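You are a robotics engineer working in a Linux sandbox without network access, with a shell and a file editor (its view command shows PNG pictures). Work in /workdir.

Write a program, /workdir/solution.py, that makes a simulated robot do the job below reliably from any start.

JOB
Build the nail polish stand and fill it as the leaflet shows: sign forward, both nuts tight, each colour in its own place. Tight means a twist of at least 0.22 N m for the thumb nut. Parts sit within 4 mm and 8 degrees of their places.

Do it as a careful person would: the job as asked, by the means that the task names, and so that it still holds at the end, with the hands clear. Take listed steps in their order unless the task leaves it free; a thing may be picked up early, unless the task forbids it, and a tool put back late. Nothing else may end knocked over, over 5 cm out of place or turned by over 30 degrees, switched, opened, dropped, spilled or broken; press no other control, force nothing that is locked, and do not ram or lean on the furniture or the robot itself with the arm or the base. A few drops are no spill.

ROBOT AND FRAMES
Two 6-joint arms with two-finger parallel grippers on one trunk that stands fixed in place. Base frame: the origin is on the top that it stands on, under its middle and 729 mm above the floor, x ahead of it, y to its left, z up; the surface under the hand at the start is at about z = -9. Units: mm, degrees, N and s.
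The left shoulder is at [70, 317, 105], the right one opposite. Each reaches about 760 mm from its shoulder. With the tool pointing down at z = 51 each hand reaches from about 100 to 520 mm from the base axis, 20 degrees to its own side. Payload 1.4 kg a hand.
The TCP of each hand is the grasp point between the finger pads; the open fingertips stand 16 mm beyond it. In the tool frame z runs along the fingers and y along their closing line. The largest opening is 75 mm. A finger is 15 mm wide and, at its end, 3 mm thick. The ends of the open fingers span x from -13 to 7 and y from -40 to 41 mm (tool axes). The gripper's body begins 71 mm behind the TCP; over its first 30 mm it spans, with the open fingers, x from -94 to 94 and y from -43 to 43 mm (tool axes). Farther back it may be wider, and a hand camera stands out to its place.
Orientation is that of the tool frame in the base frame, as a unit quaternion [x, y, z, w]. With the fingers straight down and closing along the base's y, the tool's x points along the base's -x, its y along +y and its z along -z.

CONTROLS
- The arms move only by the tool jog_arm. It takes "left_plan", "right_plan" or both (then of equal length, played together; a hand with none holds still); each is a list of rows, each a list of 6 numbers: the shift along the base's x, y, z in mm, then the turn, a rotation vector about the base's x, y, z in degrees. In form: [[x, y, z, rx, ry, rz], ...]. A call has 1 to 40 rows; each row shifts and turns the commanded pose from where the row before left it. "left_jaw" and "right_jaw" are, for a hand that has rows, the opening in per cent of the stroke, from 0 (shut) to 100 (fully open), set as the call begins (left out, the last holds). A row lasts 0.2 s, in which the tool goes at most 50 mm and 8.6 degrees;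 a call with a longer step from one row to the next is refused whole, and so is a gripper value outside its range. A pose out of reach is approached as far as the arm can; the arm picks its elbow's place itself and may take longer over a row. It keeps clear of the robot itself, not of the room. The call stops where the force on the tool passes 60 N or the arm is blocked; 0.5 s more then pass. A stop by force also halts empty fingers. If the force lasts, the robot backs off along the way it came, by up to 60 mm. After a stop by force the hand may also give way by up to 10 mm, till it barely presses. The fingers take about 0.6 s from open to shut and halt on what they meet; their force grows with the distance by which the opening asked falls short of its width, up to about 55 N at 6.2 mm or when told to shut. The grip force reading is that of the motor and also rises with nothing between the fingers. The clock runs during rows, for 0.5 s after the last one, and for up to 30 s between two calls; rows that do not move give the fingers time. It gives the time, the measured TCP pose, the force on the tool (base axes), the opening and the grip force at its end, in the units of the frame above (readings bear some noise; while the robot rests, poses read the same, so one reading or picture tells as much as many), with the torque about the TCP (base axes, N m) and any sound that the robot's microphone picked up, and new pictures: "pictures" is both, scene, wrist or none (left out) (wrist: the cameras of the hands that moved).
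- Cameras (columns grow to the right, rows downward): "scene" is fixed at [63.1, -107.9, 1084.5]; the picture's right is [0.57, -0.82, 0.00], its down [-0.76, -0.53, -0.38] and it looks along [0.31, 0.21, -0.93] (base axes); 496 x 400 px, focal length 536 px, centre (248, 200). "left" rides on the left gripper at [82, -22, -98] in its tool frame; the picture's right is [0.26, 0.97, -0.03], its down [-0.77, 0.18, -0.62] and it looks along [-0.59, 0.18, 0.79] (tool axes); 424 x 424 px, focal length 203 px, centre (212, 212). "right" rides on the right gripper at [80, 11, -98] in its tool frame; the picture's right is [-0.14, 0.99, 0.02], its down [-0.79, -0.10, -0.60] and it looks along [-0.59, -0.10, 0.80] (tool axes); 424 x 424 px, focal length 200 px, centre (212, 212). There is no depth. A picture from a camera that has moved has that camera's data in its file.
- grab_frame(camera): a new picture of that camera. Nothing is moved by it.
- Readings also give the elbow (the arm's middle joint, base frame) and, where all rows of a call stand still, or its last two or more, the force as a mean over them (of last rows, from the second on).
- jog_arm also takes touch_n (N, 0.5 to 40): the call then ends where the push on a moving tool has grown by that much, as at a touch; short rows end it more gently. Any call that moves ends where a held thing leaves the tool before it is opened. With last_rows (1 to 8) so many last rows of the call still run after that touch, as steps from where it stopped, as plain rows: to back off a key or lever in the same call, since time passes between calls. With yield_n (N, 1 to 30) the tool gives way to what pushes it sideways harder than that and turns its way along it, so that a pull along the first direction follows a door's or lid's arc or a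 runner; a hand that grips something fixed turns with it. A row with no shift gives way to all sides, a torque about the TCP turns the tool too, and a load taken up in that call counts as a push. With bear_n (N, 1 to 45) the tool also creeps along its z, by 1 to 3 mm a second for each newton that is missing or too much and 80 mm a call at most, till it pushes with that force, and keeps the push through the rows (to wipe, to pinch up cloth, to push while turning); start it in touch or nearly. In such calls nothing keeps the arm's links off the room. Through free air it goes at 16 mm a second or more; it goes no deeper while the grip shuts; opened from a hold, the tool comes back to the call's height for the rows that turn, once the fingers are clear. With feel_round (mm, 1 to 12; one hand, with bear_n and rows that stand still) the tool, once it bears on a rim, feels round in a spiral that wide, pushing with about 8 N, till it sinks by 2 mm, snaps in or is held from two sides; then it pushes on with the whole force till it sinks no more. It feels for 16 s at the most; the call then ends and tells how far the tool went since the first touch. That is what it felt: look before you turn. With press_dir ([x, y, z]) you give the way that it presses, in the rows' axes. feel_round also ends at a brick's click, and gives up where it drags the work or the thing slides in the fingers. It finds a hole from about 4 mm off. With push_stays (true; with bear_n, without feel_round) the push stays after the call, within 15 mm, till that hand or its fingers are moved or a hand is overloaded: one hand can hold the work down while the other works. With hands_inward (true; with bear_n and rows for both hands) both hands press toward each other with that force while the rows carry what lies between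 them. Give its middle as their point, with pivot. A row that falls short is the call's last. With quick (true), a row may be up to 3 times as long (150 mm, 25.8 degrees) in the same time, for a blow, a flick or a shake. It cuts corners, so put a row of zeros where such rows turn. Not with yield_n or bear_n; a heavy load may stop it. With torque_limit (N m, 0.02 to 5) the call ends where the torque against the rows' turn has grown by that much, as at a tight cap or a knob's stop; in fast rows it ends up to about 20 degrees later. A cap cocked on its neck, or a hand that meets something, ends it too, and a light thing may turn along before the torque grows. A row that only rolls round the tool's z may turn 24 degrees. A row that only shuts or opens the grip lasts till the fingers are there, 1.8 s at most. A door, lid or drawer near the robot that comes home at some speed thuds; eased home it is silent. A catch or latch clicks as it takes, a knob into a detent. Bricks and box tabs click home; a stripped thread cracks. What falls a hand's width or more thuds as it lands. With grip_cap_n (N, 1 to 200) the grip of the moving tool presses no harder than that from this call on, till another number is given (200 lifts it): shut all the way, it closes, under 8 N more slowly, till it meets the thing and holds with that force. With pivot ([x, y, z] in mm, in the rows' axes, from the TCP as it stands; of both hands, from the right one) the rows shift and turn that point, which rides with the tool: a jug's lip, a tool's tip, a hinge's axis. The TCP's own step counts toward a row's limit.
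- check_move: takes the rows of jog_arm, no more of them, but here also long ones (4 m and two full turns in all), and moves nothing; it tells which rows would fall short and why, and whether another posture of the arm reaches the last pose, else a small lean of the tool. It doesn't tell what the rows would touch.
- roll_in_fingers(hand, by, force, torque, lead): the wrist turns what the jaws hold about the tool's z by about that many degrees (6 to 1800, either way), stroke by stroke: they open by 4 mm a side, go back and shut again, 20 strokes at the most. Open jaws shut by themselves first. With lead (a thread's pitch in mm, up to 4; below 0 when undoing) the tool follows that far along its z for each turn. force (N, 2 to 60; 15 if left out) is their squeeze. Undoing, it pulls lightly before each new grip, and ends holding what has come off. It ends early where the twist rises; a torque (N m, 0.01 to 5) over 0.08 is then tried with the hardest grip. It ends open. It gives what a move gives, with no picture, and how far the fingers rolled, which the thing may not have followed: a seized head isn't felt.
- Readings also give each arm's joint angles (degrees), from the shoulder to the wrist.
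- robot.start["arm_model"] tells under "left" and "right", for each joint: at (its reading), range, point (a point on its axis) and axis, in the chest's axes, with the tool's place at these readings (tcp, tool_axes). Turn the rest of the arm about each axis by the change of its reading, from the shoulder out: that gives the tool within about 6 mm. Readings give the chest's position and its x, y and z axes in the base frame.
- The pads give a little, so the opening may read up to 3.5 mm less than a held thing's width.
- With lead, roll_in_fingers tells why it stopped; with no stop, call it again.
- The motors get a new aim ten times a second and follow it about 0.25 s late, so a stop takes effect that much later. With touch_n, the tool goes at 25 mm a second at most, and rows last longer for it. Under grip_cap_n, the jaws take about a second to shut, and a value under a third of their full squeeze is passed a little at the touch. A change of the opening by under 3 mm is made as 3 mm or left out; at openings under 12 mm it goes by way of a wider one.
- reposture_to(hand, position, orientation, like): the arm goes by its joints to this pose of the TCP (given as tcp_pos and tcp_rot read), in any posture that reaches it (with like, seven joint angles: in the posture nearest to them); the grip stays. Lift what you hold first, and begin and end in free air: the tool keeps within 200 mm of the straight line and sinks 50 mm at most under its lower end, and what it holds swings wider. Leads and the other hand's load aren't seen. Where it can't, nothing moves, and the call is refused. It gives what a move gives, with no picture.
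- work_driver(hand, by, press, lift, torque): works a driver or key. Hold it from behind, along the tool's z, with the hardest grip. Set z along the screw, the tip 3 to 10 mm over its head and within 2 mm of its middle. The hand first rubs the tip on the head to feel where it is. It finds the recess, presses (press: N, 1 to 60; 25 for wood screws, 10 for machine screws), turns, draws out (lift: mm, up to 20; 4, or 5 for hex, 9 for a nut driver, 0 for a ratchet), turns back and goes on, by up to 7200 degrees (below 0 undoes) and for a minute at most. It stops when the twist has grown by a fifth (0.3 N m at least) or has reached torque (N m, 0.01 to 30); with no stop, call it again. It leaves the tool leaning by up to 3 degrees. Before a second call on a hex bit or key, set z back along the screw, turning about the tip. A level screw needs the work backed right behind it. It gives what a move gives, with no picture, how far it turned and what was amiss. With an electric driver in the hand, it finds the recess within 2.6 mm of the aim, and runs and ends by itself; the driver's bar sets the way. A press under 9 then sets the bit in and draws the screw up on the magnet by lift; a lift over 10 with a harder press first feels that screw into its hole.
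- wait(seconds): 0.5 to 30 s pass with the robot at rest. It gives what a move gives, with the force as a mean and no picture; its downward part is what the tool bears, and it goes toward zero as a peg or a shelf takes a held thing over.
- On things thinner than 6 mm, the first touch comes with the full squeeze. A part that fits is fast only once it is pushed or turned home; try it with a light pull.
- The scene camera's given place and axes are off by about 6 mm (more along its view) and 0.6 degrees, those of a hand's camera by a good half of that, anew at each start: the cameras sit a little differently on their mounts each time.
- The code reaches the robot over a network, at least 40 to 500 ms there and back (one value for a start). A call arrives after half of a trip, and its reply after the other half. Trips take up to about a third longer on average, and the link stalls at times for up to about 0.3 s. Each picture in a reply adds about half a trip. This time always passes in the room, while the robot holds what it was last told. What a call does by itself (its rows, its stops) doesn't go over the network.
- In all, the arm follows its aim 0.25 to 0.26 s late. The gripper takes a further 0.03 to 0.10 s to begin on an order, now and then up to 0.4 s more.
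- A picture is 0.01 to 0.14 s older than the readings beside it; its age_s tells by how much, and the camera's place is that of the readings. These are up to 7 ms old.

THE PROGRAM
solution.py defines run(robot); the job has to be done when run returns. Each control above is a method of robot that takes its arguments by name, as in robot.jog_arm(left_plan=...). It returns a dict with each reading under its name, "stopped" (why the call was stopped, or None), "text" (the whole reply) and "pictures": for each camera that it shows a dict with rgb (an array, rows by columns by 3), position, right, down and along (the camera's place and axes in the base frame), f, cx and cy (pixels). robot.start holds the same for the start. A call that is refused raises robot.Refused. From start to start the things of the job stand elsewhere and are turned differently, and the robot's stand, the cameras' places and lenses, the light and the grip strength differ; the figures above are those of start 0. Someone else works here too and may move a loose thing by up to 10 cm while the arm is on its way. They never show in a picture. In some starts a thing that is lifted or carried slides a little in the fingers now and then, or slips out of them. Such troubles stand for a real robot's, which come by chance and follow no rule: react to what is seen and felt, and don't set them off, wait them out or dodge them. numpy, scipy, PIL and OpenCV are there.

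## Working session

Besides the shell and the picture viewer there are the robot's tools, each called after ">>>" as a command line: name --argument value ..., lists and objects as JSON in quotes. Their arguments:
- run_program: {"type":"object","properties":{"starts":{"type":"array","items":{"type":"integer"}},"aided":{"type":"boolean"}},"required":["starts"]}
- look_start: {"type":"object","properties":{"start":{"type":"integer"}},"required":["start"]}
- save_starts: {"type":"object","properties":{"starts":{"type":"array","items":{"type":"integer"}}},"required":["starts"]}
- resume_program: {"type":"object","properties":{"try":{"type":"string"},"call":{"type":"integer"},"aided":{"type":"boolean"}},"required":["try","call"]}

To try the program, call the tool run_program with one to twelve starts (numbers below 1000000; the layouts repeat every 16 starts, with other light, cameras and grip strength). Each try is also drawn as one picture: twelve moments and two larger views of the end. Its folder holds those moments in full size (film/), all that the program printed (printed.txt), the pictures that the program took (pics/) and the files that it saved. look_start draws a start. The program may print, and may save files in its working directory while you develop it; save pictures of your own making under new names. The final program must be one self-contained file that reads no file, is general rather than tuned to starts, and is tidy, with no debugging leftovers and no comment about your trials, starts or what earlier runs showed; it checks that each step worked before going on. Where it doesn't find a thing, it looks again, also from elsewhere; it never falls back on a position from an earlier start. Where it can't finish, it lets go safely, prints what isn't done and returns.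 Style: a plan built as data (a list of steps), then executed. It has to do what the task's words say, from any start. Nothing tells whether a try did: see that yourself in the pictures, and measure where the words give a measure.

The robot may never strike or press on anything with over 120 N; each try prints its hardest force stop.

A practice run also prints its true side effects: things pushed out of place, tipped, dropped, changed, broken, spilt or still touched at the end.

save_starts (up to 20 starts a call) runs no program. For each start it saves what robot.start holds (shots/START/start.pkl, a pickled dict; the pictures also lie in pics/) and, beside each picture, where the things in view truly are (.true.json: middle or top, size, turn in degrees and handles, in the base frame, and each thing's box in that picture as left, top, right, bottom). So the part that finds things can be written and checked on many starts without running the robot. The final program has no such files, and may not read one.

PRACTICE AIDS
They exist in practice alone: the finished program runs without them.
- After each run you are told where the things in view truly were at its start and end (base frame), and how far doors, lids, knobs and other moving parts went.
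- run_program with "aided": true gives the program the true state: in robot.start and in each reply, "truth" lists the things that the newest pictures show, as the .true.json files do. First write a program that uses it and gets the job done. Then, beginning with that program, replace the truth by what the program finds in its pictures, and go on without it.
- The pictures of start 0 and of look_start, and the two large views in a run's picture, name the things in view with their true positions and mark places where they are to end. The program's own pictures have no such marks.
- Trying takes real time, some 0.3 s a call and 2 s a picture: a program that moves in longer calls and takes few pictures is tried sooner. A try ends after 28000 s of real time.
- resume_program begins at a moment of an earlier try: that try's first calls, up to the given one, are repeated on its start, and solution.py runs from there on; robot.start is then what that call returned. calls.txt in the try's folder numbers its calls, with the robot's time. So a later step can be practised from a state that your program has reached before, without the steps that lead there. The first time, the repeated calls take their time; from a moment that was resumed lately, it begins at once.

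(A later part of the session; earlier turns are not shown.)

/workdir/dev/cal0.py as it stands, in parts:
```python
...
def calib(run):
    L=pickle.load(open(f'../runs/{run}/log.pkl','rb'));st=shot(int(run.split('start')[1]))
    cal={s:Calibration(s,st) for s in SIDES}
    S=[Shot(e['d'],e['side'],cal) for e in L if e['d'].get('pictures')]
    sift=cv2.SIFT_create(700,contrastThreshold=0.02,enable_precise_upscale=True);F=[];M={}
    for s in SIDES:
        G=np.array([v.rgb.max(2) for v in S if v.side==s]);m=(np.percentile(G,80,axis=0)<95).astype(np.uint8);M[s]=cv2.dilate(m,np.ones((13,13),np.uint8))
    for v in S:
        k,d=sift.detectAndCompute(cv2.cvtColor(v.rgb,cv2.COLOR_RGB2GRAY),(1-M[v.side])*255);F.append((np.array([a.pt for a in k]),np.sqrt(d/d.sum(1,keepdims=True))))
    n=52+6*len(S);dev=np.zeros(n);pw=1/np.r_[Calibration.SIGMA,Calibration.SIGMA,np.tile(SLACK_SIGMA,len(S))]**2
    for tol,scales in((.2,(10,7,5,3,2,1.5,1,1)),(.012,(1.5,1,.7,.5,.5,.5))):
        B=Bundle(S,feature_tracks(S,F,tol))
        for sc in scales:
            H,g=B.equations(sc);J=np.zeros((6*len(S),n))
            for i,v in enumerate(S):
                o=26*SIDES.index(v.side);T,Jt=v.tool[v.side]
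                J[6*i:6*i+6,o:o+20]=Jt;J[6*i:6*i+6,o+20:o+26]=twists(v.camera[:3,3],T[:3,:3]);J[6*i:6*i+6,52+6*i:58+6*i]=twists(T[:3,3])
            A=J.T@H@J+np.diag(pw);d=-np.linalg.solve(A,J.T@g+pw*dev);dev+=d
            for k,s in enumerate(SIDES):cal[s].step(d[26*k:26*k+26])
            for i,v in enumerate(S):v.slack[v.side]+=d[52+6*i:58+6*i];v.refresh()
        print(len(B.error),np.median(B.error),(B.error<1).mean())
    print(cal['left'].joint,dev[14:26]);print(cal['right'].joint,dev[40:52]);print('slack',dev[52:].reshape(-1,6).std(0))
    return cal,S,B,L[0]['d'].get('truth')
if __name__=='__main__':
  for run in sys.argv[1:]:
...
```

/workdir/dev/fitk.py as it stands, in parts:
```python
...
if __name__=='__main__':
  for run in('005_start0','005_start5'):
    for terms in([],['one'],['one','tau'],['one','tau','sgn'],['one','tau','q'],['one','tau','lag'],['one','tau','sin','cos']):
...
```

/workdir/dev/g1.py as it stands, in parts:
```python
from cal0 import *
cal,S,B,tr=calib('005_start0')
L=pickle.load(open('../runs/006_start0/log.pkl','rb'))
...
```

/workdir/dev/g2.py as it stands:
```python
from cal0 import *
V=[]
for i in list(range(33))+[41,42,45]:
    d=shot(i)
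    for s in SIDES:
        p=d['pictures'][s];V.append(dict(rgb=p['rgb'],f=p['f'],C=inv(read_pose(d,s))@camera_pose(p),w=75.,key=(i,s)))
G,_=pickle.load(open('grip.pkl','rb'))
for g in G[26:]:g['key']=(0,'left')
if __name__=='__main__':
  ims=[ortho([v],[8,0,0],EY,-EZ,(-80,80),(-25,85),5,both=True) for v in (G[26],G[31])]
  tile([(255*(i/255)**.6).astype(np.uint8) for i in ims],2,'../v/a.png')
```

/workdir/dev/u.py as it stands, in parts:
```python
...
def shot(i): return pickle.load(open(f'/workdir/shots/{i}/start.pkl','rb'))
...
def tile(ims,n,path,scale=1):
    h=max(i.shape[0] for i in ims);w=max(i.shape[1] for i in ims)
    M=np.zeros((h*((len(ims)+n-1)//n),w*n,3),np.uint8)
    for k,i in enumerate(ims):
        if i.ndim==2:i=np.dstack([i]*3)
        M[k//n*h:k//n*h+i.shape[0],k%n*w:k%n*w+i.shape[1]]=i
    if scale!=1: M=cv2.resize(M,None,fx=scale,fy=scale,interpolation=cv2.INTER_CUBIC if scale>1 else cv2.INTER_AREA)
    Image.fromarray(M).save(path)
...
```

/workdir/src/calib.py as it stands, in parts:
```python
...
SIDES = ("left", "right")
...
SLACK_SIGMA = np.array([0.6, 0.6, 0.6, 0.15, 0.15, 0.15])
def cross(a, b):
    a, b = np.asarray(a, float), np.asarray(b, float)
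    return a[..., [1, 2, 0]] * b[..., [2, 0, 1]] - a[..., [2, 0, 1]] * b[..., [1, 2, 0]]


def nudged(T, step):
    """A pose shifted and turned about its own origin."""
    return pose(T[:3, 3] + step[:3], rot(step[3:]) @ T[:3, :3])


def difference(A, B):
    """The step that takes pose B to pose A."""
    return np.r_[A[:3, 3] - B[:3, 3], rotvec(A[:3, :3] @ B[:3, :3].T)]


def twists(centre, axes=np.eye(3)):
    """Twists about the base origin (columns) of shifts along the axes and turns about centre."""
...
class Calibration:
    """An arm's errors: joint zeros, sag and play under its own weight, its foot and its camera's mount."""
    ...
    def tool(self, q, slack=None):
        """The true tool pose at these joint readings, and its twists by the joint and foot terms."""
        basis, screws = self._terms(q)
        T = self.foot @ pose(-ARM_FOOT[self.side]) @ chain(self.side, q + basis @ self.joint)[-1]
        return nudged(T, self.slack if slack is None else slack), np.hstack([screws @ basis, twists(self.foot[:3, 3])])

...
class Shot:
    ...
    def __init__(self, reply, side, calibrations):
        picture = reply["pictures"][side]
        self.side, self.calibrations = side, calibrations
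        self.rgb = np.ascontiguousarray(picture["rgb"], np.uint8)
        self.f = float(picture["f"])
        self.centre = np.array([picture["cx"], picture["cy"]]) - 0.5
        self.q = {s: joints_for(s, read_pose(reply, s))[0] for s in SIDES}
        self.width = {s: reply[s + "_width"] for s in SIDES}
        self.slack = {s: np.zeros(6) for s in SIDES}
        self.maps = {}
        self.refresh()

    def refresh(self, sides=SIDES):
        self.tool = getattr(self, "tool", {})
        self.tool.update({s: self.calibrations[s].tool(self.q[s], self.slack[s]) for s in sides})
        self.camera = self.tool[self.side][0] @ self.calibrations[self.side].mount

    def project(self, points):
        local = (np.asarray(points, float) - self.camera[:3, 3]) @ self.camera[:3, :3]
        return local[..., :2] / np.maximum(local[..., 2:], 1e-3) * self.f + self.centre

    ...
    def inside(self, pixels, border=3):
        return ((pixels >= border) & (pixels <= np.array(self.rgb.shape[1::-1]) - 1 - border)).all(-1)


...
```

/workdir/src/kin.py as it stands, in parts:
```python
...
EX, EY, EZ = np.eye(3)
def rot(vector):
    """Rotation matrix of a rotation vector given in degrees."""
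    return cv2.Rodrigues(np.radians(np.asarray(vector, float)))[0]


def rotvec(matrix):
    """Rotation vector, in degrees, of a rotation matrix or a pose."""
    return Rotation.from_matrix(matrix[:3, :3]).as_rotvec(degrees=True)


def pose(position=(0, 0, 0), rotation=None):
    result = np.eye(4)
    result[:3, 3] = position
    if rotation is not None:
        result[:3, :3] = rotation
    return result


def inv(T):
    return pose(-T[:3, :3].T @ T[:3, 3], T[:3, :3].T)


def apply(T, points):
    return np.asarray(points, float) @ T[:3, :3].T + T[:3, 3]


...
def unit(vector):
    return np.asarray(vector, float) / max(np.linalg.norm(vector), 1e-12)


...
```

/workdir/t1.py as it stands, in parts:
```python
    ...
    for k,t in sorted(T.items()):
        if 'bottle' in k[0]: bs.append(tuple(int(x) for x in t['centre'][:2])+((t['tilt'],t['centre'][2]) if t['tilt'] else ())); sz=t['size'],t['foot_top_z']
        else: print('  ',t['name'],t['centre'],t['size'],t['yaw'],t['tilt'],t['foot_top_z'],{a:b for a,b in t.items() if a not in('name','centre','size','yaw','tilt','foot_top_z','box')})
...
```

View /workdir/v/a.png

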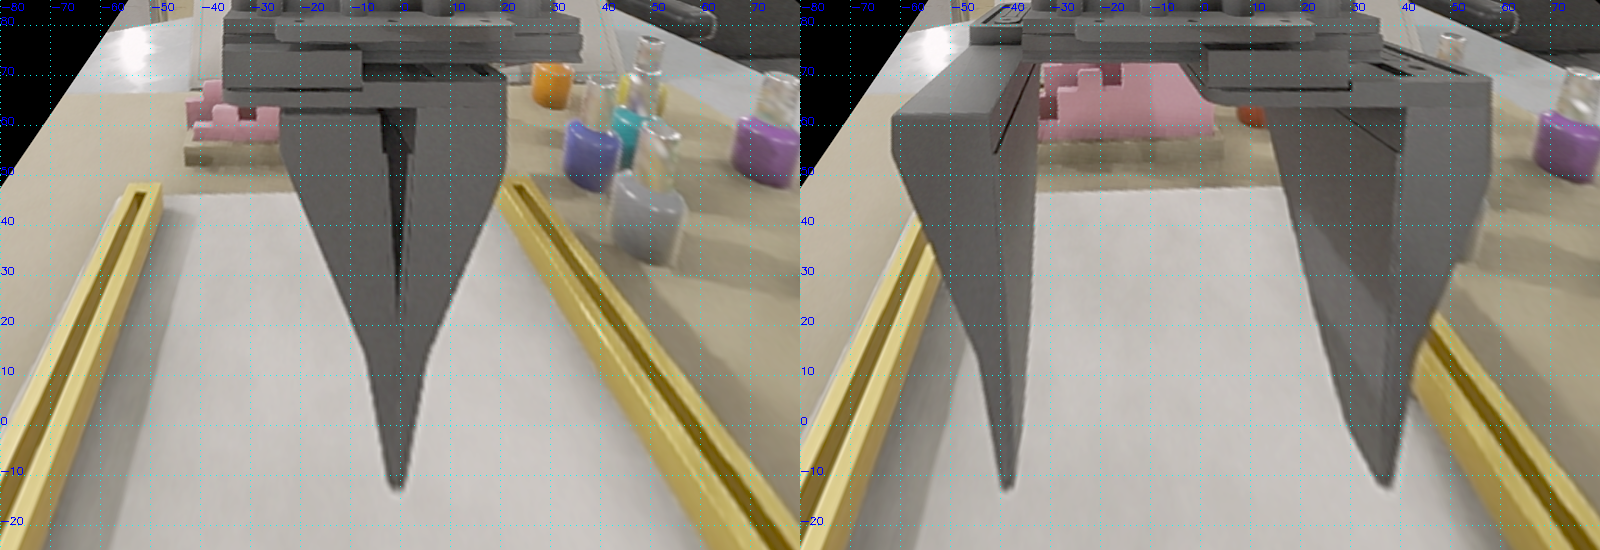

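```bash
cd /workdir && cat > src/shape.py <<'E'


# ---------------------------------------------------------------- shapes

class Shape:
    """A rigid thing: solids for collisions and hiding, and edges to be found in pictures.

    An edge sample holds its point, its tangent, the normals and widths of the two faces
    that meet there, and the length of edge that it stands for.
    """

    def __init__(self, colour):
        self.colour = colour
        self.solids = np.zeros((0, 7))
        self.edges = np.zeros((0, 15))
        self.flanks = np.zeros((0, 5))

    def solid(self, low, high, is_round=False):
        low, high = np.array(low, float), np.array(high, float)
        self.solids = np.vstack([self.solids, np.r_[(low + high) / 2, np.abs(high - low) / 2, is_round]])
        low, high = (self.solids[:, :3] - self.solids[:, 3:6]).min(0), (self.solids[:, :3] + self.solids[:, 3:6]).max(0)
        self.centre, self.half, self.radius = (low + high) / 2, (high - low) / 2, np.linalg.norm(high - low) / 2
        return self

    def line(self, a, b, first, second, widths=(50, 50), step=2.5):
        a, b = np.array(a, float), np.array(b, float)
        length = np.linalg.norm(b - a)
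        count = max(1, int((length - 1) / (step if length < 60 else 1.6 * step)))
        along = (np.arange(count) + 1) / (count + 1)
        rest = np.r_[unit(b - a), first, second, widths, length / (count + 1)]
        self.edges = np.vstack([self.edges, np.c_[a + along[:, None] * (b - a), np.tile(rest, (count, 1))]])

    def outline(self, corners, normal, depth, face=50, hole=False, step=2.5):
        """The rim of a flat face, its corners counterclockwise about normal."""
        corners = np.array(corners, float)
        for a, b in zip(corners, np.roll(corners, -1, 0)):
            wall = unit(cross(b - a, normal)) * (-1 if hole else 1)
            self.line(a, b, normal, wall if depth else normal, (face, depth or face), step)

    def rectangle(self, x, y, half_x, half_y, z, depth, **options):
        signs = ((-1, -1), (1, -1), (1, 1), (-1, 1))
        self.outline([(x + i * half_x, y + j * half_y, z) for i, j in signs], EZ, depth, **options)

    def prism(self, corners, normal, depth, face=50, step=2.5):
        """All edges of a flat face drawn out backwards by depth."""
        corners = np.array(corners, float)
        self.outline(corners, normal, depth, face, step=step)
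        self.outline(corners[::-1] - depth * normal, -normal, depth, face, step=step)
        for a, b, c in zip(np.roll(corners, 1, 0), corners, np.roll(corners, -1, 0)):
            if cross(b - a, c - b) @ normal > 0:
                self.line(b, b - depth * normal, unit(cross(b - a, normal)), unit(cross(c - b, normal)),
                          (np.linalg.norm(b - a), np.linalg.norm(c - b)), step)

    def box(self, low, high, face=None, step=2.5):
        (x0, y0, z0), (x1, y1, z1) = low, high
        self.prism([(x0, y0, z1), (x1, y0, z1), (x1, y1, z1), (x0, y1, z1)], EZ, z1 - z0,
                   face or min(x1 - x0, y1 - y0), step)
        return self.solid(low, high)

    def ring(self, centre, radius, normal, depth, hole=False):
        count = int(max(12, radius * 2.4))
        for angle in np.arange(count) * 2 * math.pi / count:
            out = np.array([math.cos(angle), math.sin(angle), 0])
            self.edges = np.vstack([self.edges, np.r_[centre + radius * out, cross(EZ, out), normal,
                                                      -out if hole else out, 2 * radius, depth, 6.3 * radius / count]])

    def flank(self, x, y, low, high):
        """The outline of an upright round wall between two (radius, z) pairs."""
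        count = max(2, int((high[1] - low[1]) / 2))
        for t in (np.arange(count) + 0.5) / count:
            radius, z = np.array(low) * (1 - t) + np.array(high) * t
            self.flanks = np.vstack([self.flanks, (x, y, z, radius, (high[1] - low[1]) / count)])

    def post(self, x, y, radius, z0, z1):
        return self.solid((x - radius, y - radius, z0), (x + radius, y + radius, z1), True)

    def edges_from(self, eye):
        """All edge samples for an eye given in the shape's frame."""
        rows = [self.edges]
        toward = (eye - self.flanks[:, :3]) * (1, 1, 0)
        distance = np.maximum(np.linalg.norm(toward, axis=1, keepdims=True), 1e-6)
        toward, radius = toward / distance, self.flanks[:, 3:4]
        near = np.minimum(radius / distance, 1)
        for way in (-1, 1):
            out = near * toward + way * np.sqrt(1 - near ** 2) * cross(EZ, toward)
            ones = np.ones_like(radius)
            rows.append(np.hstack([self.flanks[:, :3] + radius * out, ones * EZ, out + toward / 2, out - toward / 2,
                                   ones * (50, 50), self.flanks[:, 4:]])[near[:, 0] < 0.7])
        return np.vstack(rows)

    def hides(self, eye, points, shrink=0.25):
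        """Whether a solid lies between the eye and each point, all in the shape's frame."""
        start = (eye - self.solids[:, :3])[:, None]
        half = self.solids[:, None, 3:6] - shrink
        ray = (points - eye + 1e-9)[None]
        near, far = -start / ray - half / np.abs(ray), -start / ray + half / np.abs(ray)
        for k in np.flatnonzero(self.solids[:, 6]):
            square = (ray[0, :, :2] ** 2).sum(1)
            middle = -(ray[0, :, :2] @ start[k, 0, :2]) / square
            room = middle ** 2 - (start[k, 0, :2] @ start[k, 0, :2] - half[k, 0, 0] ** 2) / square
            room = np.sign(room) * np.sqrt(np.abs(room))
            near[k, :, :2], far[k, :, :2] = (middle - room)[:, None], (middle + room)[:, None]
        return (np.maximum(near.max(2), 0) < np.minimum(far.min(2), 1)).any(0)

    def distance(self, points):
        """Signed distance from each point, given in the shape's frame."""
        offset = np.abs(points[None] - self.solids[:, None, :3])
        for k in np.flatnonzero(self.solids[:, 6]):
            offset[k, :, 0], offset[k, :, 1] = np.hypot(offset[k, :, 0], offset[k, :, 1]), -99
        offset -= self.solids[:, None, 3:6]
        outside = np.maximum(offset, 0)
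        return (np.sqrt(np.einsum("kni,kni->kn", outside, outside)) + np.minimum(offset.max(2), 0)).min(0)
E
cat > dev/pshapes.py <<'E'
D=dict(bx0=-87.,bx1=87.,by=118.,bt=10.,ry=100.,rh=14.,rw=9.3,rl=81.5,sw=3.4,sl=75.5,px=-78.,pw=4.,pl=50.,
 t=3.,x0=-75.,x1=75.,xp=59.,zp=144.,z3=76.,z2=52.,z1=28.,e3=13.,e2=-31.,c3=35.,c2=-9.,c1=-53.,tw=8.,th=12.,ch=2.,sr=2.5,sx=67.,sz=164.,
 hw=21.,hl=111.,ht=11.,pr=14.6,pp=45.,qy=100.,qw=3.6,ql=8.6,
 gw=9.,gl=111.,gt=6.,gr=3.3,gy=100.,f0=-2.,f1=2.,fl=65.,fh=42.,
 nr=12.,n0=6.,n1=16.,nh=2.5,nc=6.,
 br=14.,b0=3.,b1=32.,cr0=7.5,cr1=6.5,bh=69.)
def shapes(D):
    globals().update({'d_'+k:v for k,v in D.items()})
    b=Shape('gold');b.box((d_bx0,-d_by,-d_bt),(d_bx1,d_by,0));b.rectangle(d_px,0,d_pw,d_pl,0,0)
    for y in(-d_ry,d_ry):
        b.box((-d_rl,y-d_rw,0),(d_rl,y+d_rw,d_rh),face=6);b.rectangle(0,y,d_sl,d_sw,d_rh,14,face=6,hole=True)
    s=Shape('pink');pr=[(d_x0,0),(d_x1,0),(d_x1,d_zp),(d_xp,d_zp)]
    s.solid((d_xp,-d_t,0),(d_x1,d_t,d_zp))
    for back,front,c,z in((d_xp,d_e3,d_c3,d_z3),(d_e3,d_e2,d_c2,d_z2),(d_e2,d_x0,d_c1,d_z1)):
        pr+=[(back,z),(c+d_tw,z),(c+d_tw,z+d_th-d_ch),(c+d_tw-d_ch,z+d_th),(c-d_tw+d_ch,z+d_th),(c-d_tw,z+d_th-d_ch),(c-d_tw,z),(front,z)]
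        s.solid((front,-d_t,0),(d_x1,d_t,z));s.solid((c-d_tw,-d_t,0),(c+d_tw,d_t,z+d_th-1))
    s.prism([(x,-d_t,z) for x,z in pr],-EY,2*d_t);s.post(d_sx,0,d_sr,d_zp,d_sz);s.flank(d_sx,0,(d_sr,d_zp+3),(d_sr,d_sz-2))
    h=Shape('white');h.box((-d_hw,-d_hl,0),(d_hw,d_hl,d_ht))
    for k in(-1.5,-.5,.5,1.5):h.ring((0,k*d_pp,d_ht),d_pr,EZ,7,True)
    for y in(-d_qy,d_qy):h.rectangle(0,y,d_ql,d_qw,d_ht,11,hole=True)
    g=Shape('pink');g.box((-d_gw,-d_gl,0),(d_gw,d_gl,d_gt));g.box((d_f0,-d_fl,d_gt),(d_f1,d_fl,d_fh))
    for y in(-d_gy,d_gy):g.ring((0,y,d_gt),d_gr,EZ,6,True)
    n=Shape('gold');n.post(0,0,d_nr,d_n0,d_n1);n.post(0,0,d_nc,0,d_n0);n.ring((0,0,d_n1),d_nr,EZ,10);n.ring((0,0,d_n0),d_nr,-EZ,10);n.ring((0,0,d_n1),d_nh,EZ,10,True);n.flank(0,0,(d_nr,d_n0+1),(d_nr,d_n1-1))
    return dict(base=b,side=s,shelf=h,sign=g,nut=n)
E
cat > src/edges.py <<'E'


# ---------------------------------------------------------------- edges in pictures

def sample(image, pixels):
    """Image values at any array of pixel positions."""
    flat = np.ascontiguousarray(pixels, np.float32).reshape(-1, 2)
    padded = np.resize(flat, (-(-max(len(flat), 1) // 512), 512, 2))
    values = cv2.remap(image, padded, None, cv2.INTER_LINEAR, borderMode=cv2.BORDER_REPLICATE)
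    return values.reshape((-1,) + image.shape[2:])[:len(flat)].reshape(np.shape(pixels)[:-1] + image.shape[2:])


def hidden(eye, points, things, shrink=0.25):
    """Whether any of the (shape, pose) pairs stands between the eye and each point."""
    result = np.zeros(len(points), bool)
    ray = points - eye
    square = (ray ** 2).sum(1)
    for shape, T in things:
        toward = apply(T, shape.centre) - eye
        along = np.clip(ray @ toward / square, 0, 1)
        close = ~result & (((along[:, None] * ray - toward) ** 2).sum(1) < (shape.radius - shrink) ** 2)
        if close.any():
            back = inv(T)
            result[close] = shape.hides(apply(back, eye), apply(back, points[close]), shrink)
    return result


class EdgeMatch:
    """The places in one shot where a shape's visible edges may lie.

    With a colour map only the outline is sought, where that map falls off; without one,
    every edge is sought where the picture changes.
    """

    def __init__(self, shot, shape, T, others, reach, colour_map=None, free=None):
        self.shot = shot
        eye = apply(inv(T), shot.camera[:3, 3])
        edges = shape.edges_from(eye)
        view = eye - edges[:, :3]
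        distance = np.linalg.norm(view, axis=1, keepdims=True)
        facing = np.einsum("nki,ni->nk", edges[:, 6:12].reshape(-1, 2, 3), view / distance)
        breadth = facing * edges[:, 12:14] * shot.f / distance
        is_outline = facing.min(1) <= 0
        keep = np.where(is_outline, breadth.max(1) > 1.5, (breadth.min(1) > 2.2) & (colour_map is None))
        points = apply(T, edges[:, :3])
        pixels = shot.project(points)
        keep &= shot.inside(pixels)
        if free is not None:
            keep[keep] = sample(free, pixels[keep]) > 0.9
        keep[keep] = ~hidden(shot.camera[:3, 3], points[keep], [(shape, T)])
        keep[keep] = ~hidden(shot.camera[:3, 3], points[keep], others, -0.0)
        edges, points, pixels, is_outline = edges[keep], points[keep], pixels[keep], is_outline[keep]
        along = shot.project(points + edges[:, 3:6] @ T[:3, :3].T * 0.1) - pixels
        stretch = np.linalg.norm(along, axis=1, keepdims=True) + 1e-9
        along = along / stretch
        normal = along[:, ::-1] * (1, -1)
        outward = shot.project(points + (edges[:, 6:9] + edges[:, 9:12]) @ T[:3, :3].T * 0.1) - pixels
        normal *= np.where((normal * outward).sum(1) < 0, -1, 1)[:, None]
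        self.points, self.pixels, self.normal, self.is_outline = edges[:, :3], pixels, normal, is_outline
        self.weight = np.minimum(1.0, edges[:, 14] * stretch[:, 0] / 0.3)
        self.miss = np.full(len(edges), 99.0)
        if len(edges):
            self._search(along, reach, colour_map, free)

    def _search(self, along, reach, colour_map, free):
        step = 0.5 if colour_map is None else 1.0
        offsets = np.arange(-reach - 2 * step, reach + 2.1 * step, step)
        track = self.pixels[:, None] + offsets[:, None] * self.normal[:, None]
        spots = track + np.array([-1.0, 0, 1.0])[:, None, None, None] * along[:, None]
        if colour_map is None:
            profile = sample(self.shot.rgb, spots).astype(np.float32).mean(0)
            strength = np.linalg.norm(profile[:, 2:] - profile[:, :-2], axis=2) / 30
        else:
            profile = sample(colour_map, spots).mean(0)
            strength = (profile[:, :-2] - profile[:, 2:]) * 2
        left, middle, right = strength[:, :-2], strength[:, 1:-1], strength[:, 2:]
        peak = np.where((middle > left) & (middle >= right) & (middle > 0.2), middle, 0)
        if free is not None:
            peak = peak * (sample(free, track[:, 2:-2]) > 0.5)
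        place = offsets[2:-2] + step * (right - left) / np.maximum(2 * (2 * middle - left - right), 1e-6)
        best = np.argsort(-peak, axis=1)[:, :3]
        self.strength = np.take_along_axis(peak, best, 1)
        self.found = np.where(self.strength > 0, np.take_along_axis(place, best, 1), 999)

    def equations(self, T, scale):
        """Normal equations in the twist of the shape against the camera."""
        camera = self.shot.camera
        points = apply(T, self.points)
        pixels = self.shot.project(points)
        misses = ((pixels - self.pixels) * self.normal).sum(1)[:, None] - self.found
        merit = np.sqrt(self.strength) / (1 + (misses / scale / 2) ** 2)
        pick = np.arange(len(points)), merit.argmax(1)
        self.miss = misses[pick]
        weight = self.weight * np.minimum(self.strength[pick], 1) / (1 + (self.miss / scale) ** 2) ** 2 / scale ** 2
        depth = (points - camera[:3, 3]) @ camera[:3, 2]
        slope = np.c_[self.normal * self.shot.f, -((pixels - self.shot.centre) * self.normal).sum(1)]
        slope = slope @ camera[:3, :3].T / depth[:, None]
        J = np.c_[slope, cross(points, slope), self.is_outline, self.normal]
        H, g = J.T @ (weight[:, None] * J), J.T @ (weight * self.miss)
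        bias = H[:6, 6:] @ np.linalg.inv(H[6:, 6:] + np.diag([0.4, 0.15, 0.15] * np.array(scale)) ** 2 * 0
                                         + np.diag(1 / (np.array([0.35, 0.12, 0.12]) * scale) ** 2))
        return H[:6, :6] - bias @ H[6:, :6], g[:6] - bias @ g[6:]

    def support(self, within=0.8):
        """How much visible edge lies where it should, and how much there is."""
        return np.array([self.weight @ (np.abs(self.miss) < within), self.weight.sum()])
E
python3 - <<'E'
s=open('/workdir/src/edges.py').read()
s=s.replace(''' + np.diag([0.4, 0.15, 0.15] * np.array(scale)) ** 2 * 0
                                         + np.diag''',' + np.diag').replace('others, -0.0)','others)')
open('/workdir/src/edges.py','w').write(s)
E
cd dev; cat > geo.py <<'E'
from cal0 import *
for f in('../src/shape.py','../src/edges.py','pshapes.py'):exec(open(f).read())
def cmap(v,c):
    if 'ab' not in v.maps:
        L=np.log(cv2.GaussianBlur(v.rgb.astype(np.float32),(0,0),.7)+8);ab=L[...,[0,2]]-L[...,1:2];v.maps['ab']=ab-np.median(ab[v.free<.5],0)
    a,b=v.maps['ab'].transpose(2,0,1);s=lambda x:np.clip(x+.5,0,1)
    return {'pink':s((a-.15)/.1)*s((b+.05)/.1),'gold':s((-b-.5)/.2),'white':s((b+.15)/.1)*s((.15-a)/.1)}[c]
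def fitpart(S,sh,T,others,sched,sig=(30,10)):
    for reach,sc,co in sched:
        M=[EdgeMatch(v,sh,T,others,reach,cmap(v,sh.colour) if co else None,v.free) for v in S];M=[m for m in M if len(m.points)>3]
        for it in range(4):
            H,g=map(sum,zip(*[m.equations(T,sc) for m in M]));J=twists(T[:3,3]);T=nudged(T,-np.linalg.solve(J.T@H@J+np.diag(np.repeat(1/np.array(sig,float)**2,3)),J.T@g))
    s=sum(m.support() for m in M);return T,s
def draw(v,things,s=3,M=None):
    im=cv2.resize(v.rgb,None,fx=s,fy=s,interpolation=cv2.INTER_CUBIC)
    if M is None:
        M=[]
        for k,(sh,T) in enumerate(things):
            m=EdgeMatch(v,sh,T,things[:k]+things[k+1:],2,None,v.free)
            if len(m.points):m.equations(T,.6);M.append(m)
    for m in M:
        for p,e in zip(m.pixels,m.miss):cv2.circle(im,tuple(np.round((p+.5)*s-.5).astype(int)),1,(0,255,0) if abs(e)<.5 else (0,80,255) if abs(e)<1 else (255,0,0),-1)
    return im
SCH=[(25,8,1),(15,4,1),(8,2,1),(3,1.2,0),(2,.7,0)]
if __name__=='__main__':
  for run,bo in(('005_start0',(-133,15)),('005_start5',(-140,10)),('005_start2',(-145,17))):
    cal,S,B,tr=calib(run)
    for s in SIDES:
        G=np.array([v.rgb.max(2) for v in S if v.side==s]);m=cv2.dilate((np.percentile(G,80,axis=0)<95).astype(np.uint8),np.ones((9,9),np.uint8));m[330:,60:370]=1
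        for v in S:
            if v.side==s:v.free=1-m.astype(np.float32)
    SH=shapes(D);P=[]
    for t in tr[:6]:
        k=t['name'].split()[1];T=pose(t['centre'][:2]+[t['foot_top_z'][0]],rot(EZ*(t['yaw']+90)))
        T2,s=fitpart(S,SH[k],T,[],SCH);P.append([k,T2]);print(k,difference(T2,T),s)
    t=tr[0];T=pose(t['centre'],rot(EZ*t['yaw']))@pose([*bo,-82+10]);best=None
    for dy in(-20,0,20):
      for dx in(-15,15):
        T2,s=fitpart(S[:36:2],SH['base'],T@pose([dx,dy,0]),[],SCH)
        if best is None or s[0]>best[1][0]:best=T2,s
    print('base',best[0][:3,3],rotvec(best[0]),best[1]);P.append(['base',best[0]])
    for v in S:v.maps={}
    pickle.dump((cal,S,B,tr,P),open(run+'.geo','wb'))
E
time python3 geo.py | grep -v '^\[\|^[0-9]\|^slack'
```

```text
side [-6.15 -3.5   6.2  -0.1   1.94 -0.11] [1879.42 2978.92]
side [ -5.41  -2.89 -10.59   0.09   1.1   -0.37] [1806.26 2871.08]
shelf [-7.19 -3.03 -6.13 -0.01  1.85  0.33] [3772.75 4283.17]
shelf [-7.08 -3.38 -8.33 -0.06  1.62 -0.63] [5074.61 6005.47]
shelf [ -6.25  -3.45 -11.05  -0.09   1.77  -0.01] [6141.71 6861.04]
sign [ -5.12  -4.45 -14.17  -0.11   4.16   0.16] [2945.08 3668.38]
base [242.68 240.99  15.34] [ 0.02  1.85 11.77] [3468.76 5019.45]
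side [ 5.   -5.35 -5.42 -0.13  0.52 -0.93] [4103.14 5734.91]
side [ 4.41 -6.17  8.63 -0.31  0.68 -0.58] [2186.88 4139.35]
shelf [ 1.35 -3.87 -1.7  -0.17  0.96 -0.16] [3298.1  3701.64]
shelf [ 0.95 -4.27 -2.48 -0.12  0.75 -0.69] [4983.89 5617.06]
shelf [ 0.82 -5.47 -3.42 -0.21  0.71 -0.93] [5727.78 6255.35]
sign [ 0.29 -5.31 -3.92 -0.32  0.63 -0.53] [3175.35 3672.18]
base [332.83  98.81  17.98] [ -0.32   0.88 -12.22] [3901.92 5991.15]
side [-8.35  2.1  10.22  0.04  1.17  0.07] [1657.11 2619.86]
side [-7.92  2.59 -7.4   0.18  0.88 -0.4 ] [1556.82 2527.41]
shelf [-6.59  2.47 -1.62 -0.03  1.1   0.19] [3700.37 4552.28]
shelf [-6.76  2.62 -3.15 -0.07  0.93 -0.27] [4744.3  5800.85]
shelf [-6.97  2.25 -4.1   0.    1.06  0.62] [4595.95 5627.26]
sign [-7.16  3.51 -5.31 -0.01  0.68  0.23] [2648.91 3214.55]
base [280.61 176.61  21.53] [-0.13  1.1  -1.05] [2383.17 3708.26]
real	0m32.427s
user	0m47.693s
sys	0m0.995s
```

```bash
cd /workdir
cat > src/estimate.py <<'E'


# ---------------------------------------------------------------- the estimate of the scene

WIDE = ((24, 8.0, True), (14, 4.0, True), (7, 2.0, True), (3, 1.2, False), (2, 0.7, False))
NEAR = WIDE[2:]
FINE = ((4, 2.0, False),) + WIDE[3:]


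class Thing:
    """A shape with its pose: in the base frame, or in the tool frame of the hand that holds it."""

    def __init__(self, name, shape, T):
        self.name, self.shape, self.T = name, shape, T
        self.holder = None
        self.index = None

    def pose_in(self, shot):
        return self.T if self.holder is None else shot.tool[self.holder][0] @ self.T


class Estimate:
    """An iterated Kalman filter over both arms' calibrations and the poses of all things."""

    def __init__(self, start):
        self.calibration = {side: Calibration(side, start) for side in SIDES}
        self.offset = {"left": 0, "right": 32}
        self.covariance = np.diag(np.tile(np.r_[Calibration.SIGMA, SLACK_SIGMA], 2) ** 2)
        self.things = []

    def doubt(self, thing, sigma, axes=np.eye(3), about=(0, 0, 0)):
        """Take up a thing, or forget how well it was known; sigma holds along axes, at its point about."""
        if thing.index is None:
            thing.index = len(self.covariance)
            self.covariance = linalg.block_diag(self.covariance, np.eye(6))
        if thing not in self.things:
            self.things.append(thing)
        spread = linalg.block_diag(axes, axes)
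        spread[:3, 3:] = cross(thing.T[:3, :3] @ about, np.radians(axes).T).T
        spread = spread * np.asarray(sigma, float)
        own = slice(thing.index, thing.index + 6)
        self.covariance[own] = self.covariance[:, own] = 0
        self.covariance[own, own] = spread @ spread.T

    def arm_moved(self, side, degrees):
        """The error that the calibration leaves changes as an arm moves."""
        kept = math.exp(-degrees / 25)
        own = slice(self.offset[side] + 26, self.offset[side] + 32)
        self.calibration[side].slack = self.calibration[side].slack * kept
        self.covariance[own] *= kept
        self.covariance[:, own] *= kept
        self.covariance[own, own] += np.diag(SLACK_SIGMA ** 2) * (1 - kept ** 2)

    def match(self, shot, thing, reach, by_colour=False):
        others = [(other.shape, other.pose_in(shot)) for other in self.things if other is not thing]
        colours = colour_map(shot, thing.shape.colour) if by_colour else None
        return EdgeMatch(shot, thing.shape, thing.pose_in(shot), others, reach, colours, clear_of_hand(shot))

    def try_fit(self, shots, thing, schedule, sigma=None):
        """Fit one thing with the cameras held as they are; gives its support."""
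        if sigma is None:
            own = slice(thing.index, thing.index + 6)
            firmness = np.linalg.inv(self.covariance[own, own] + np.diag(SLACK_SIGMA ** 2))
        else:
            firmness = np.diag(1 / np.asarray(sigma, float) ** 2)
        first, matches = thing.T, []
        for reach, scale, by_colour in schedule:
            matches = [m for m in (self.match(shot, thing, reach, by_colour) for shot in shots) if len(m.points) > 3]
            for _ in range(3):
                H, g = firmness.copy(), firmness @ difference(thing.T, first)
                for match in matches:
                    J = self._own_twists(thing, match.shot)
                    curve, slope = match.equations(thing.pose_in(match.shot), scale)
                    H, g = H + J.T @ curve @ J, g + J.T @ slope
                thing.T = nudged(thing.T, -np.linalg.solve(H, g))
        return sum((match.support() for match in matches), np.zeros(2))

    @staticmethod
    def _own_twists(thing, shot):
        axes = np.eye(3) if thing.holder is None else shot.tool[thing.holder][0][:3, :3]
        return twists(thing.pose_in(shot)[:3, 3], axes)

    def update(self, shots, things, schedule=FINE, bundle=None, fingers=False):
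        """Improve the whole estimate by what the shots show of the things."""
        known = len(self.covariance)
        slacks = {id(self.calibration[side].slack): (self.offset[side] + 26, self.calibration[side].slack)
                  for side in SIDES}
        for shot in shots:
            for slack in shot.slack.values():
                slacks.setdefault(id(slack), (known + 6 * (len(slacks) - 2), slack))
        past = [slack for index, slack in slacks.values() if index >= known]
        firmness = linalg.block_diag(np.linalg.inv(self.covariance), *[np.diag(SLACK_SIGMA ** -2)] * len(past))
        moved = np.concatenate([np.zeros(known)] + past)

        def of_tool(shot, side):
            J, at, slack_at = np.zeros((6, len(moved))), self.offset[side], slacks[id(shot.slack[side])][0]
            J[:, at:at + 20] = shot.tool[side][1]
            J[:, slack_at:slack_at + 6] = twists(shot.tool[side][0][:3, 3])
            return J

        def of_camera(shot):
            J, at = of_tool(shot, shot.side), self.offset[shot.side] + 20
            J[:, at:at + 6] = twists(shot.camera[:3, 3], shot.tool[shot.side][0][:3, :3])
            return J

        def of_thing(shot, thing):
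            J = np.zeros((6, len(moved))) if thing.holder is None else of_tool(shot, thing.holder)
            if thing.index is not None:
                J[:, thing.index:thing.index + 6] = self._own_twists(thing, shot)
            return J

        for shot in shots:
            shot.refresh()
        for reach, scale, by_colour in schedule:
            pairs = [(thing, self.match(shot, thing, reach, by_colour)) for shot in shots for thing in things]
            if fingers:
                pairs += [(finger, EdgeMatch(shot, finger.shape, finger.pose_in(shot), [], reach,
                                             colour_map(shot, "dark") if by_colour else None))
                          for shot in shots for finger in fingers_in(shot)]
            pairs = [(thing, match) for thing, match in pairs if len(match.points) > 3]
            for _ in range(3):
                H, g = firmness.copy(), firmness @ moved
                if bundle is not None:
                    J = np.vstack([of_camera(shot) for shot in bundle.shots])
                    curve, slope = bundle.equations(scale)
                    H, g = H + J.T @ curve @ J, g + J.T @ slope
                for thing, match in pairs:
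                    J = of_thing(match.shot, thing) - of_camera(match.shot)
                    used = np.flatnonzero(J.any(0))
                    curve, slope = match.equations(thing.pose_in(match.shot), scale)
                    H[np.ix_(used, used)] += J[:, used].T @ curve @ J[:, used]
                    g[used] += J[:, used].T @ slope
                step = -np.linalg.solve(H, g)
                moved += step
                for side, at in self.offset.items():
                    self.calibration[side].step(step[at:at + 26])
                for at, slack in slacks.values():
                    slack += step[at:at + 6]
                for thing in self.things:
                    thing.T = nudged(thing.T, step[thing.index:thing.index + 6])
                for shot in shots:
                    shot.refresh()
        covariance = np.linalg.inv(H)[:known, :known]
        self.covariance = (covariance + covariance.T) / 2
        return {thing: sum((m.support() for t, m in pairs if t is thing), np.zeros(2)) for thing in things}
E
sed -i 's/self.slack = {s: np.zeros(6) for s in SIDES}/self.slack = {s: calibrations[s].slack for s in SIDES}/' src/calib.py
sed -i 's/        self.points, self.pixels, self.normal, self.is_outline = /        self.kept = keep  # DEV\n&/' src/edges.py
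sed -i "s/^    sift=cv2.SIFT/    for v in S:v.slack={s:np.zeros(6) for s in SIDES}\n&/" dev/cal0.py
cd dev; cat > g3.py <<'E'
from geo import *
from g2 import V,G
class FS(Shot):
    def __init__(s,v):s.rgb=v['rgb'];s.f=v['f'];s.centre=np.array([211.5,211.5]);s.camera=v['C'];s.w=v['w'];s.key=v['key']
SS=[FS(v) for v in V+G[27:]];C0={v['key']:v['C'] for v in V};keys=list(C0);C=dict(C0)
F=dict(xa=7.,ya=2.1,yb=5.7,xb=8.,yc=7.5,yd=21.,xd=8.,zt=13.,zb=-64.,i0=0.,i1=0.,k0=-7.,k1=-28.)
def fsh(F,w):
    globals().update(F);s=Shape('dark').solid((0,0,900),(1,1,901))
    for y in(-1,1):
        o=w/2
        s.line((xa,y*(o+ya),11),(xb,y*(o+yb),-12),EX,-EX+y*EY*.2)
        s.line((xb,y*(o+yc),-17),(xd,y*(o+yd),-48),EX,-EX+y*EY*.2)
        s.line((xa,y*(o-.5),zt),(xa,y*(o+1.5),zt),EX,EZ)
        if w>50:s.line((k0,y*(o+i0),12),(k1,y*(o+i1),-10),-y*EY,-EX)
    if w>50:s.line((xd,w/2-32,zb),(xd,w/2-25,zb),EX,EZ)
    return s
names=list(F);F0=dict(F);n=len(names)+6*len(keys)
for reach,sc,co in[(14,5,1),(8,2,1),(3,1.2,0),(2,.7,0),(2,.5,0),(2,.5,0)]:
    for v in SS:v.camera=C[v.key]
    M=[EdgeMatch(v,fsh(F,v.w),np.eye(4),[],reach,(-np.log(v.rgb.max(2)+10.)).astype(np.float32) if co else None) for v in SS]
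    for it in range(3):
        pw=np.r_[np.full(len(names),.1),np.tile([1/9]*3+[16]*3,len(keys))];H=np.diag(pw);g=pw*np.r_[[F[k]-F0[k] for k in names],np.concatenate([difference(C[k],C0[k]) for k in keys])]
        cache={w:[fsh(F,w).edges[:,:3]]+[fsh({**F,k:F[k]+1e-4},w).edges[:,:3] for k in names] for w in{v.w for v in SS}}
        for m in M:
            v=m.shot;v.camera=C[v.key];E=cache[v.w]
            if len(E[0])!=len(m.kept):continue
            m.points=E[0][m.kept];m.equations(np.eye(4),sc);p0=v.project(m.points);J=np.zeros((len(p0),n))
            for j in range(len(names)):J[:,j]=((v.project(E[j+1][m.kept])-p0)*m.normal).sum(1)/1e-4
            for j in range(6):
                v.camera=nudged(C[v.key],np.eye(6)[j]*1e-4);J[:,len(names)+6*keys.index(v.key)+j]=((v.project(m.points)-p0)*m.normal).sum(1)/1e-4
            w=1/(1+(m.miss/sc)**2)**2/sc**2;H+=J.T@(w[:,None]*J);g+=J.T@(w*m.miss)
        d=-np.linalg.solve(H,g)
        for j,k in enumerate(names):F[k]+=d[j]
        for j,k in enumerate(keys):C[k]=nudged(C[k],d[len(names)+6*j:][:6])
e=np.concatenate([m.miss for m in M]);print(np.median(abs(e)),(abs(e)<.7).mean())
sd=np.sqrt(np.diag(np.linalg.inv(H)));print({k:(round(float(F[k]),2),round(float(s),2)) for k,s in zip(names,sd)},sd[-6:])
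Df=np.array([difference(C[k],C0[k]) for k in keys]);print(Df.mean(0),Df.std(0));print(Df[[0,1,10,11,4,5]])
E
python3 g3.py
```

```text
0.46010140526562804 0.5381487219209915
{'xa': (7.01, 0.41), 'ya': (2.37, 0.2), 'yb': (6.38, 0.17), 'xb': (7.17, 0.39), 'yc': (8.36, 0.26), 'yd': (21.11, 0.28), 'xd': (7.46, 0.41), 'zt': (13.59, 0.49), 'zb': (-63.74, 0.36), 'i0': (-0.87, 0.14), 'i1': (-0.26, 0.13), 'k0': (-5.67, 0.76), 'k1': (-25.84, 0.73)} [0.44 0.5  0.46 0.11 0.16 0.21]
[-0.03  0.09  0.02 -0.01  0.    0.01] [1.23 0.77 1.86 0.14 0.11 0.07]
[[ 1.83 -0.11  0.   -0.09  0.24  0.1 ]
 [ 1.1   0.21 -1.78 -0.02 -0.   -0.01]
 [-0.18  0.76  1.9  -0.4  -0.15  0.14]
 [ 2.03 -1.53 -1.38 -0.21 -0.12  0.1 ]
 [-1.01 -0.59  0.53 -0.11  0.07  0.06]
 [ 0.5   0.53 -0.18  0.03  0.01 -0.01]]
```

```bash
cd /workdir/dev; cat >> g3.py <<'E'
print(np.array([np.median(abs(m.miss)) for m in M]))
tile([draw(M[k].shot,None,3,[M[k]])[450:1050,100:1100] for k in(0,5)],2,'../v/a.png',.8)
E
python3 g3.py | tail -4
```

```text
[  1.02   1.05   0.21 998.74 998.87 998.89   1.04   1.08   0.08 999.04   1.19   0.12   0.09   0.57   0.07   0.09   0.11   1.54   0.23 998.99   0.11   0.1
   1.67 998.71   2.09   0.37   0.17   0.77   0.38 998.74 998.9    0.06 999.     0.49 998.44   0.46 998.97 998.98   0.05   0.46 998.85 998.92   0.4    0.49
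   0.27   1.34   0.27   0.3  999.14   0.09 998.91   0.41 999.06   1.01   0.39   0.45   0.14   0.51   0.08   0.08 998.91   0.26   0.74   0.09   0.13   1.58
   1.68   0.35   0.13 999.01 998.98   0.12   0.65   0.49   0.93   0.69   0.46]
```

View /workdir/v/a.png

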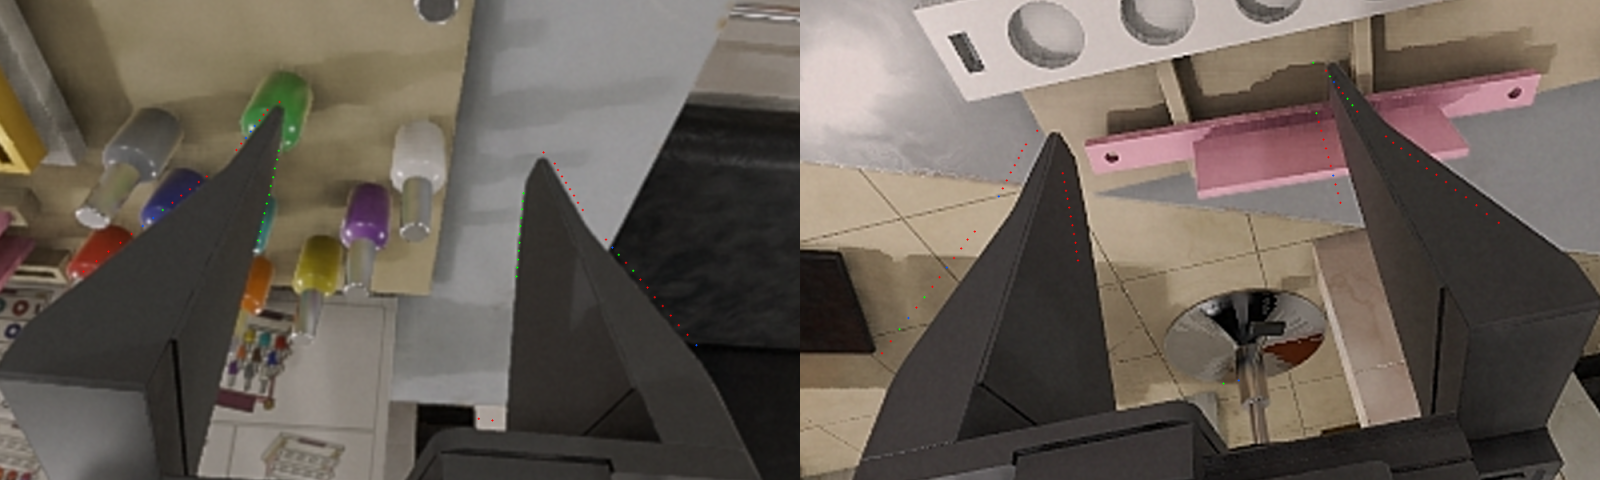

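```bash
cd /workdir/dev; python3 - <<'E'
s=open('geo.py').read()
s=s.replace("for f in('../src/shape.py','../src/edges.py','pshapes.py'):exec(open(f).read())","""CNT={};POS=[0,0]
def fixed(c):
    POS[1]+=1;return CNT.setdefault(tuple(POS),c)
for f in('../src/shape.py','../src/edges.py','pshapes.py'):exec(open(f).read().replace('count = max(','count = fixed(max(').replace('1.6 * step)))','1.6 * step))))').replace('low[1]) / 2))','low[1]) / 2)))').replace('count = int(max(12, radius * 2.4))','count = fixed(int(max(12, radius * 2.4)))').replace("def shapes(D):","def shapes(D):\\n    POS[:]=['s',0]"))""")
open('geo.py','w').write(s)
s=open('g3.py').read()
s=s.replace("globals().update(F);","POS[:]=[w>50,0];globals().update(F);")
open('g3.py','w').write(s)
E
python3 g3.py
```

```text
0.09830330562181563 0.9112746997287873
{'xa': (6.25, 0.38), 'ya': (3.36, 0.13), 'yb': (7.31, 0.11), 'xb': (6.49, 0.36), 'yc': (9.32, 0.19), 'yd': (22.11, 0.2), 'xd': (6.79, 0.37), 'zt': (14.2, 0.41), 'zb': (-64.5, 0.35), 'i0': (-0.17, 0.09), 'i1': (0.57, 0.08), 'k0': (-6.77, 0.62), 'k1': (-27.08, 0.59)} [0.43 0.53 0.41 0.11 0.16 0.21]
[ 0.03 -0.85 -0.01  0.01  0.    0.01] [2.76 2.12 3.15 0.19 0.14 0.09]
[[ 4.18 -0.46 -0.71  0.03  0.07  0.04]
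 [ 6.69  0.22 -2.07 -0.02  0.13  0.03]
 [ 2.32  1.38  0.05 -0.2  -0.01  0.04]
 [ 3.07 -1.29 -2.88 -0.22 -0.15  0.09]
 [-2.77  1.78  0.23  0.02 -0.03 -0.06]
 [ 3.07 -3.47 -1.28 -0.09 -0.02  0.11]]
[  0.15   0.14   0.12   0.07   0.07   0.04   0.09   0.11   0.09   0.06   0.09   0.07   0.21   0.04   0.08   0.09   0.14   0.07   0.14   0.18   0.09   0.07
   0.08   0.05   0.11   0.09   0.12   0.34   0.2    0.2  996.94   0.05   0.12   0.14   0.07   0.07   0.26   0.07   0.05   0.08   0.1    0.07   0.09   0.06
   0.39   0.07   0.27   0.06   0.17   0.1    0.39   0.11   0.94   0.08   0.12   0.07   0.15   0.06   0.09   0.07   0.12   0.08   0.09   0.08   0.1    0.15
   0.22   0.11   0.16   0.07   0.08   0.1    0.08   0.06   0.06   0.12   0.09]
```

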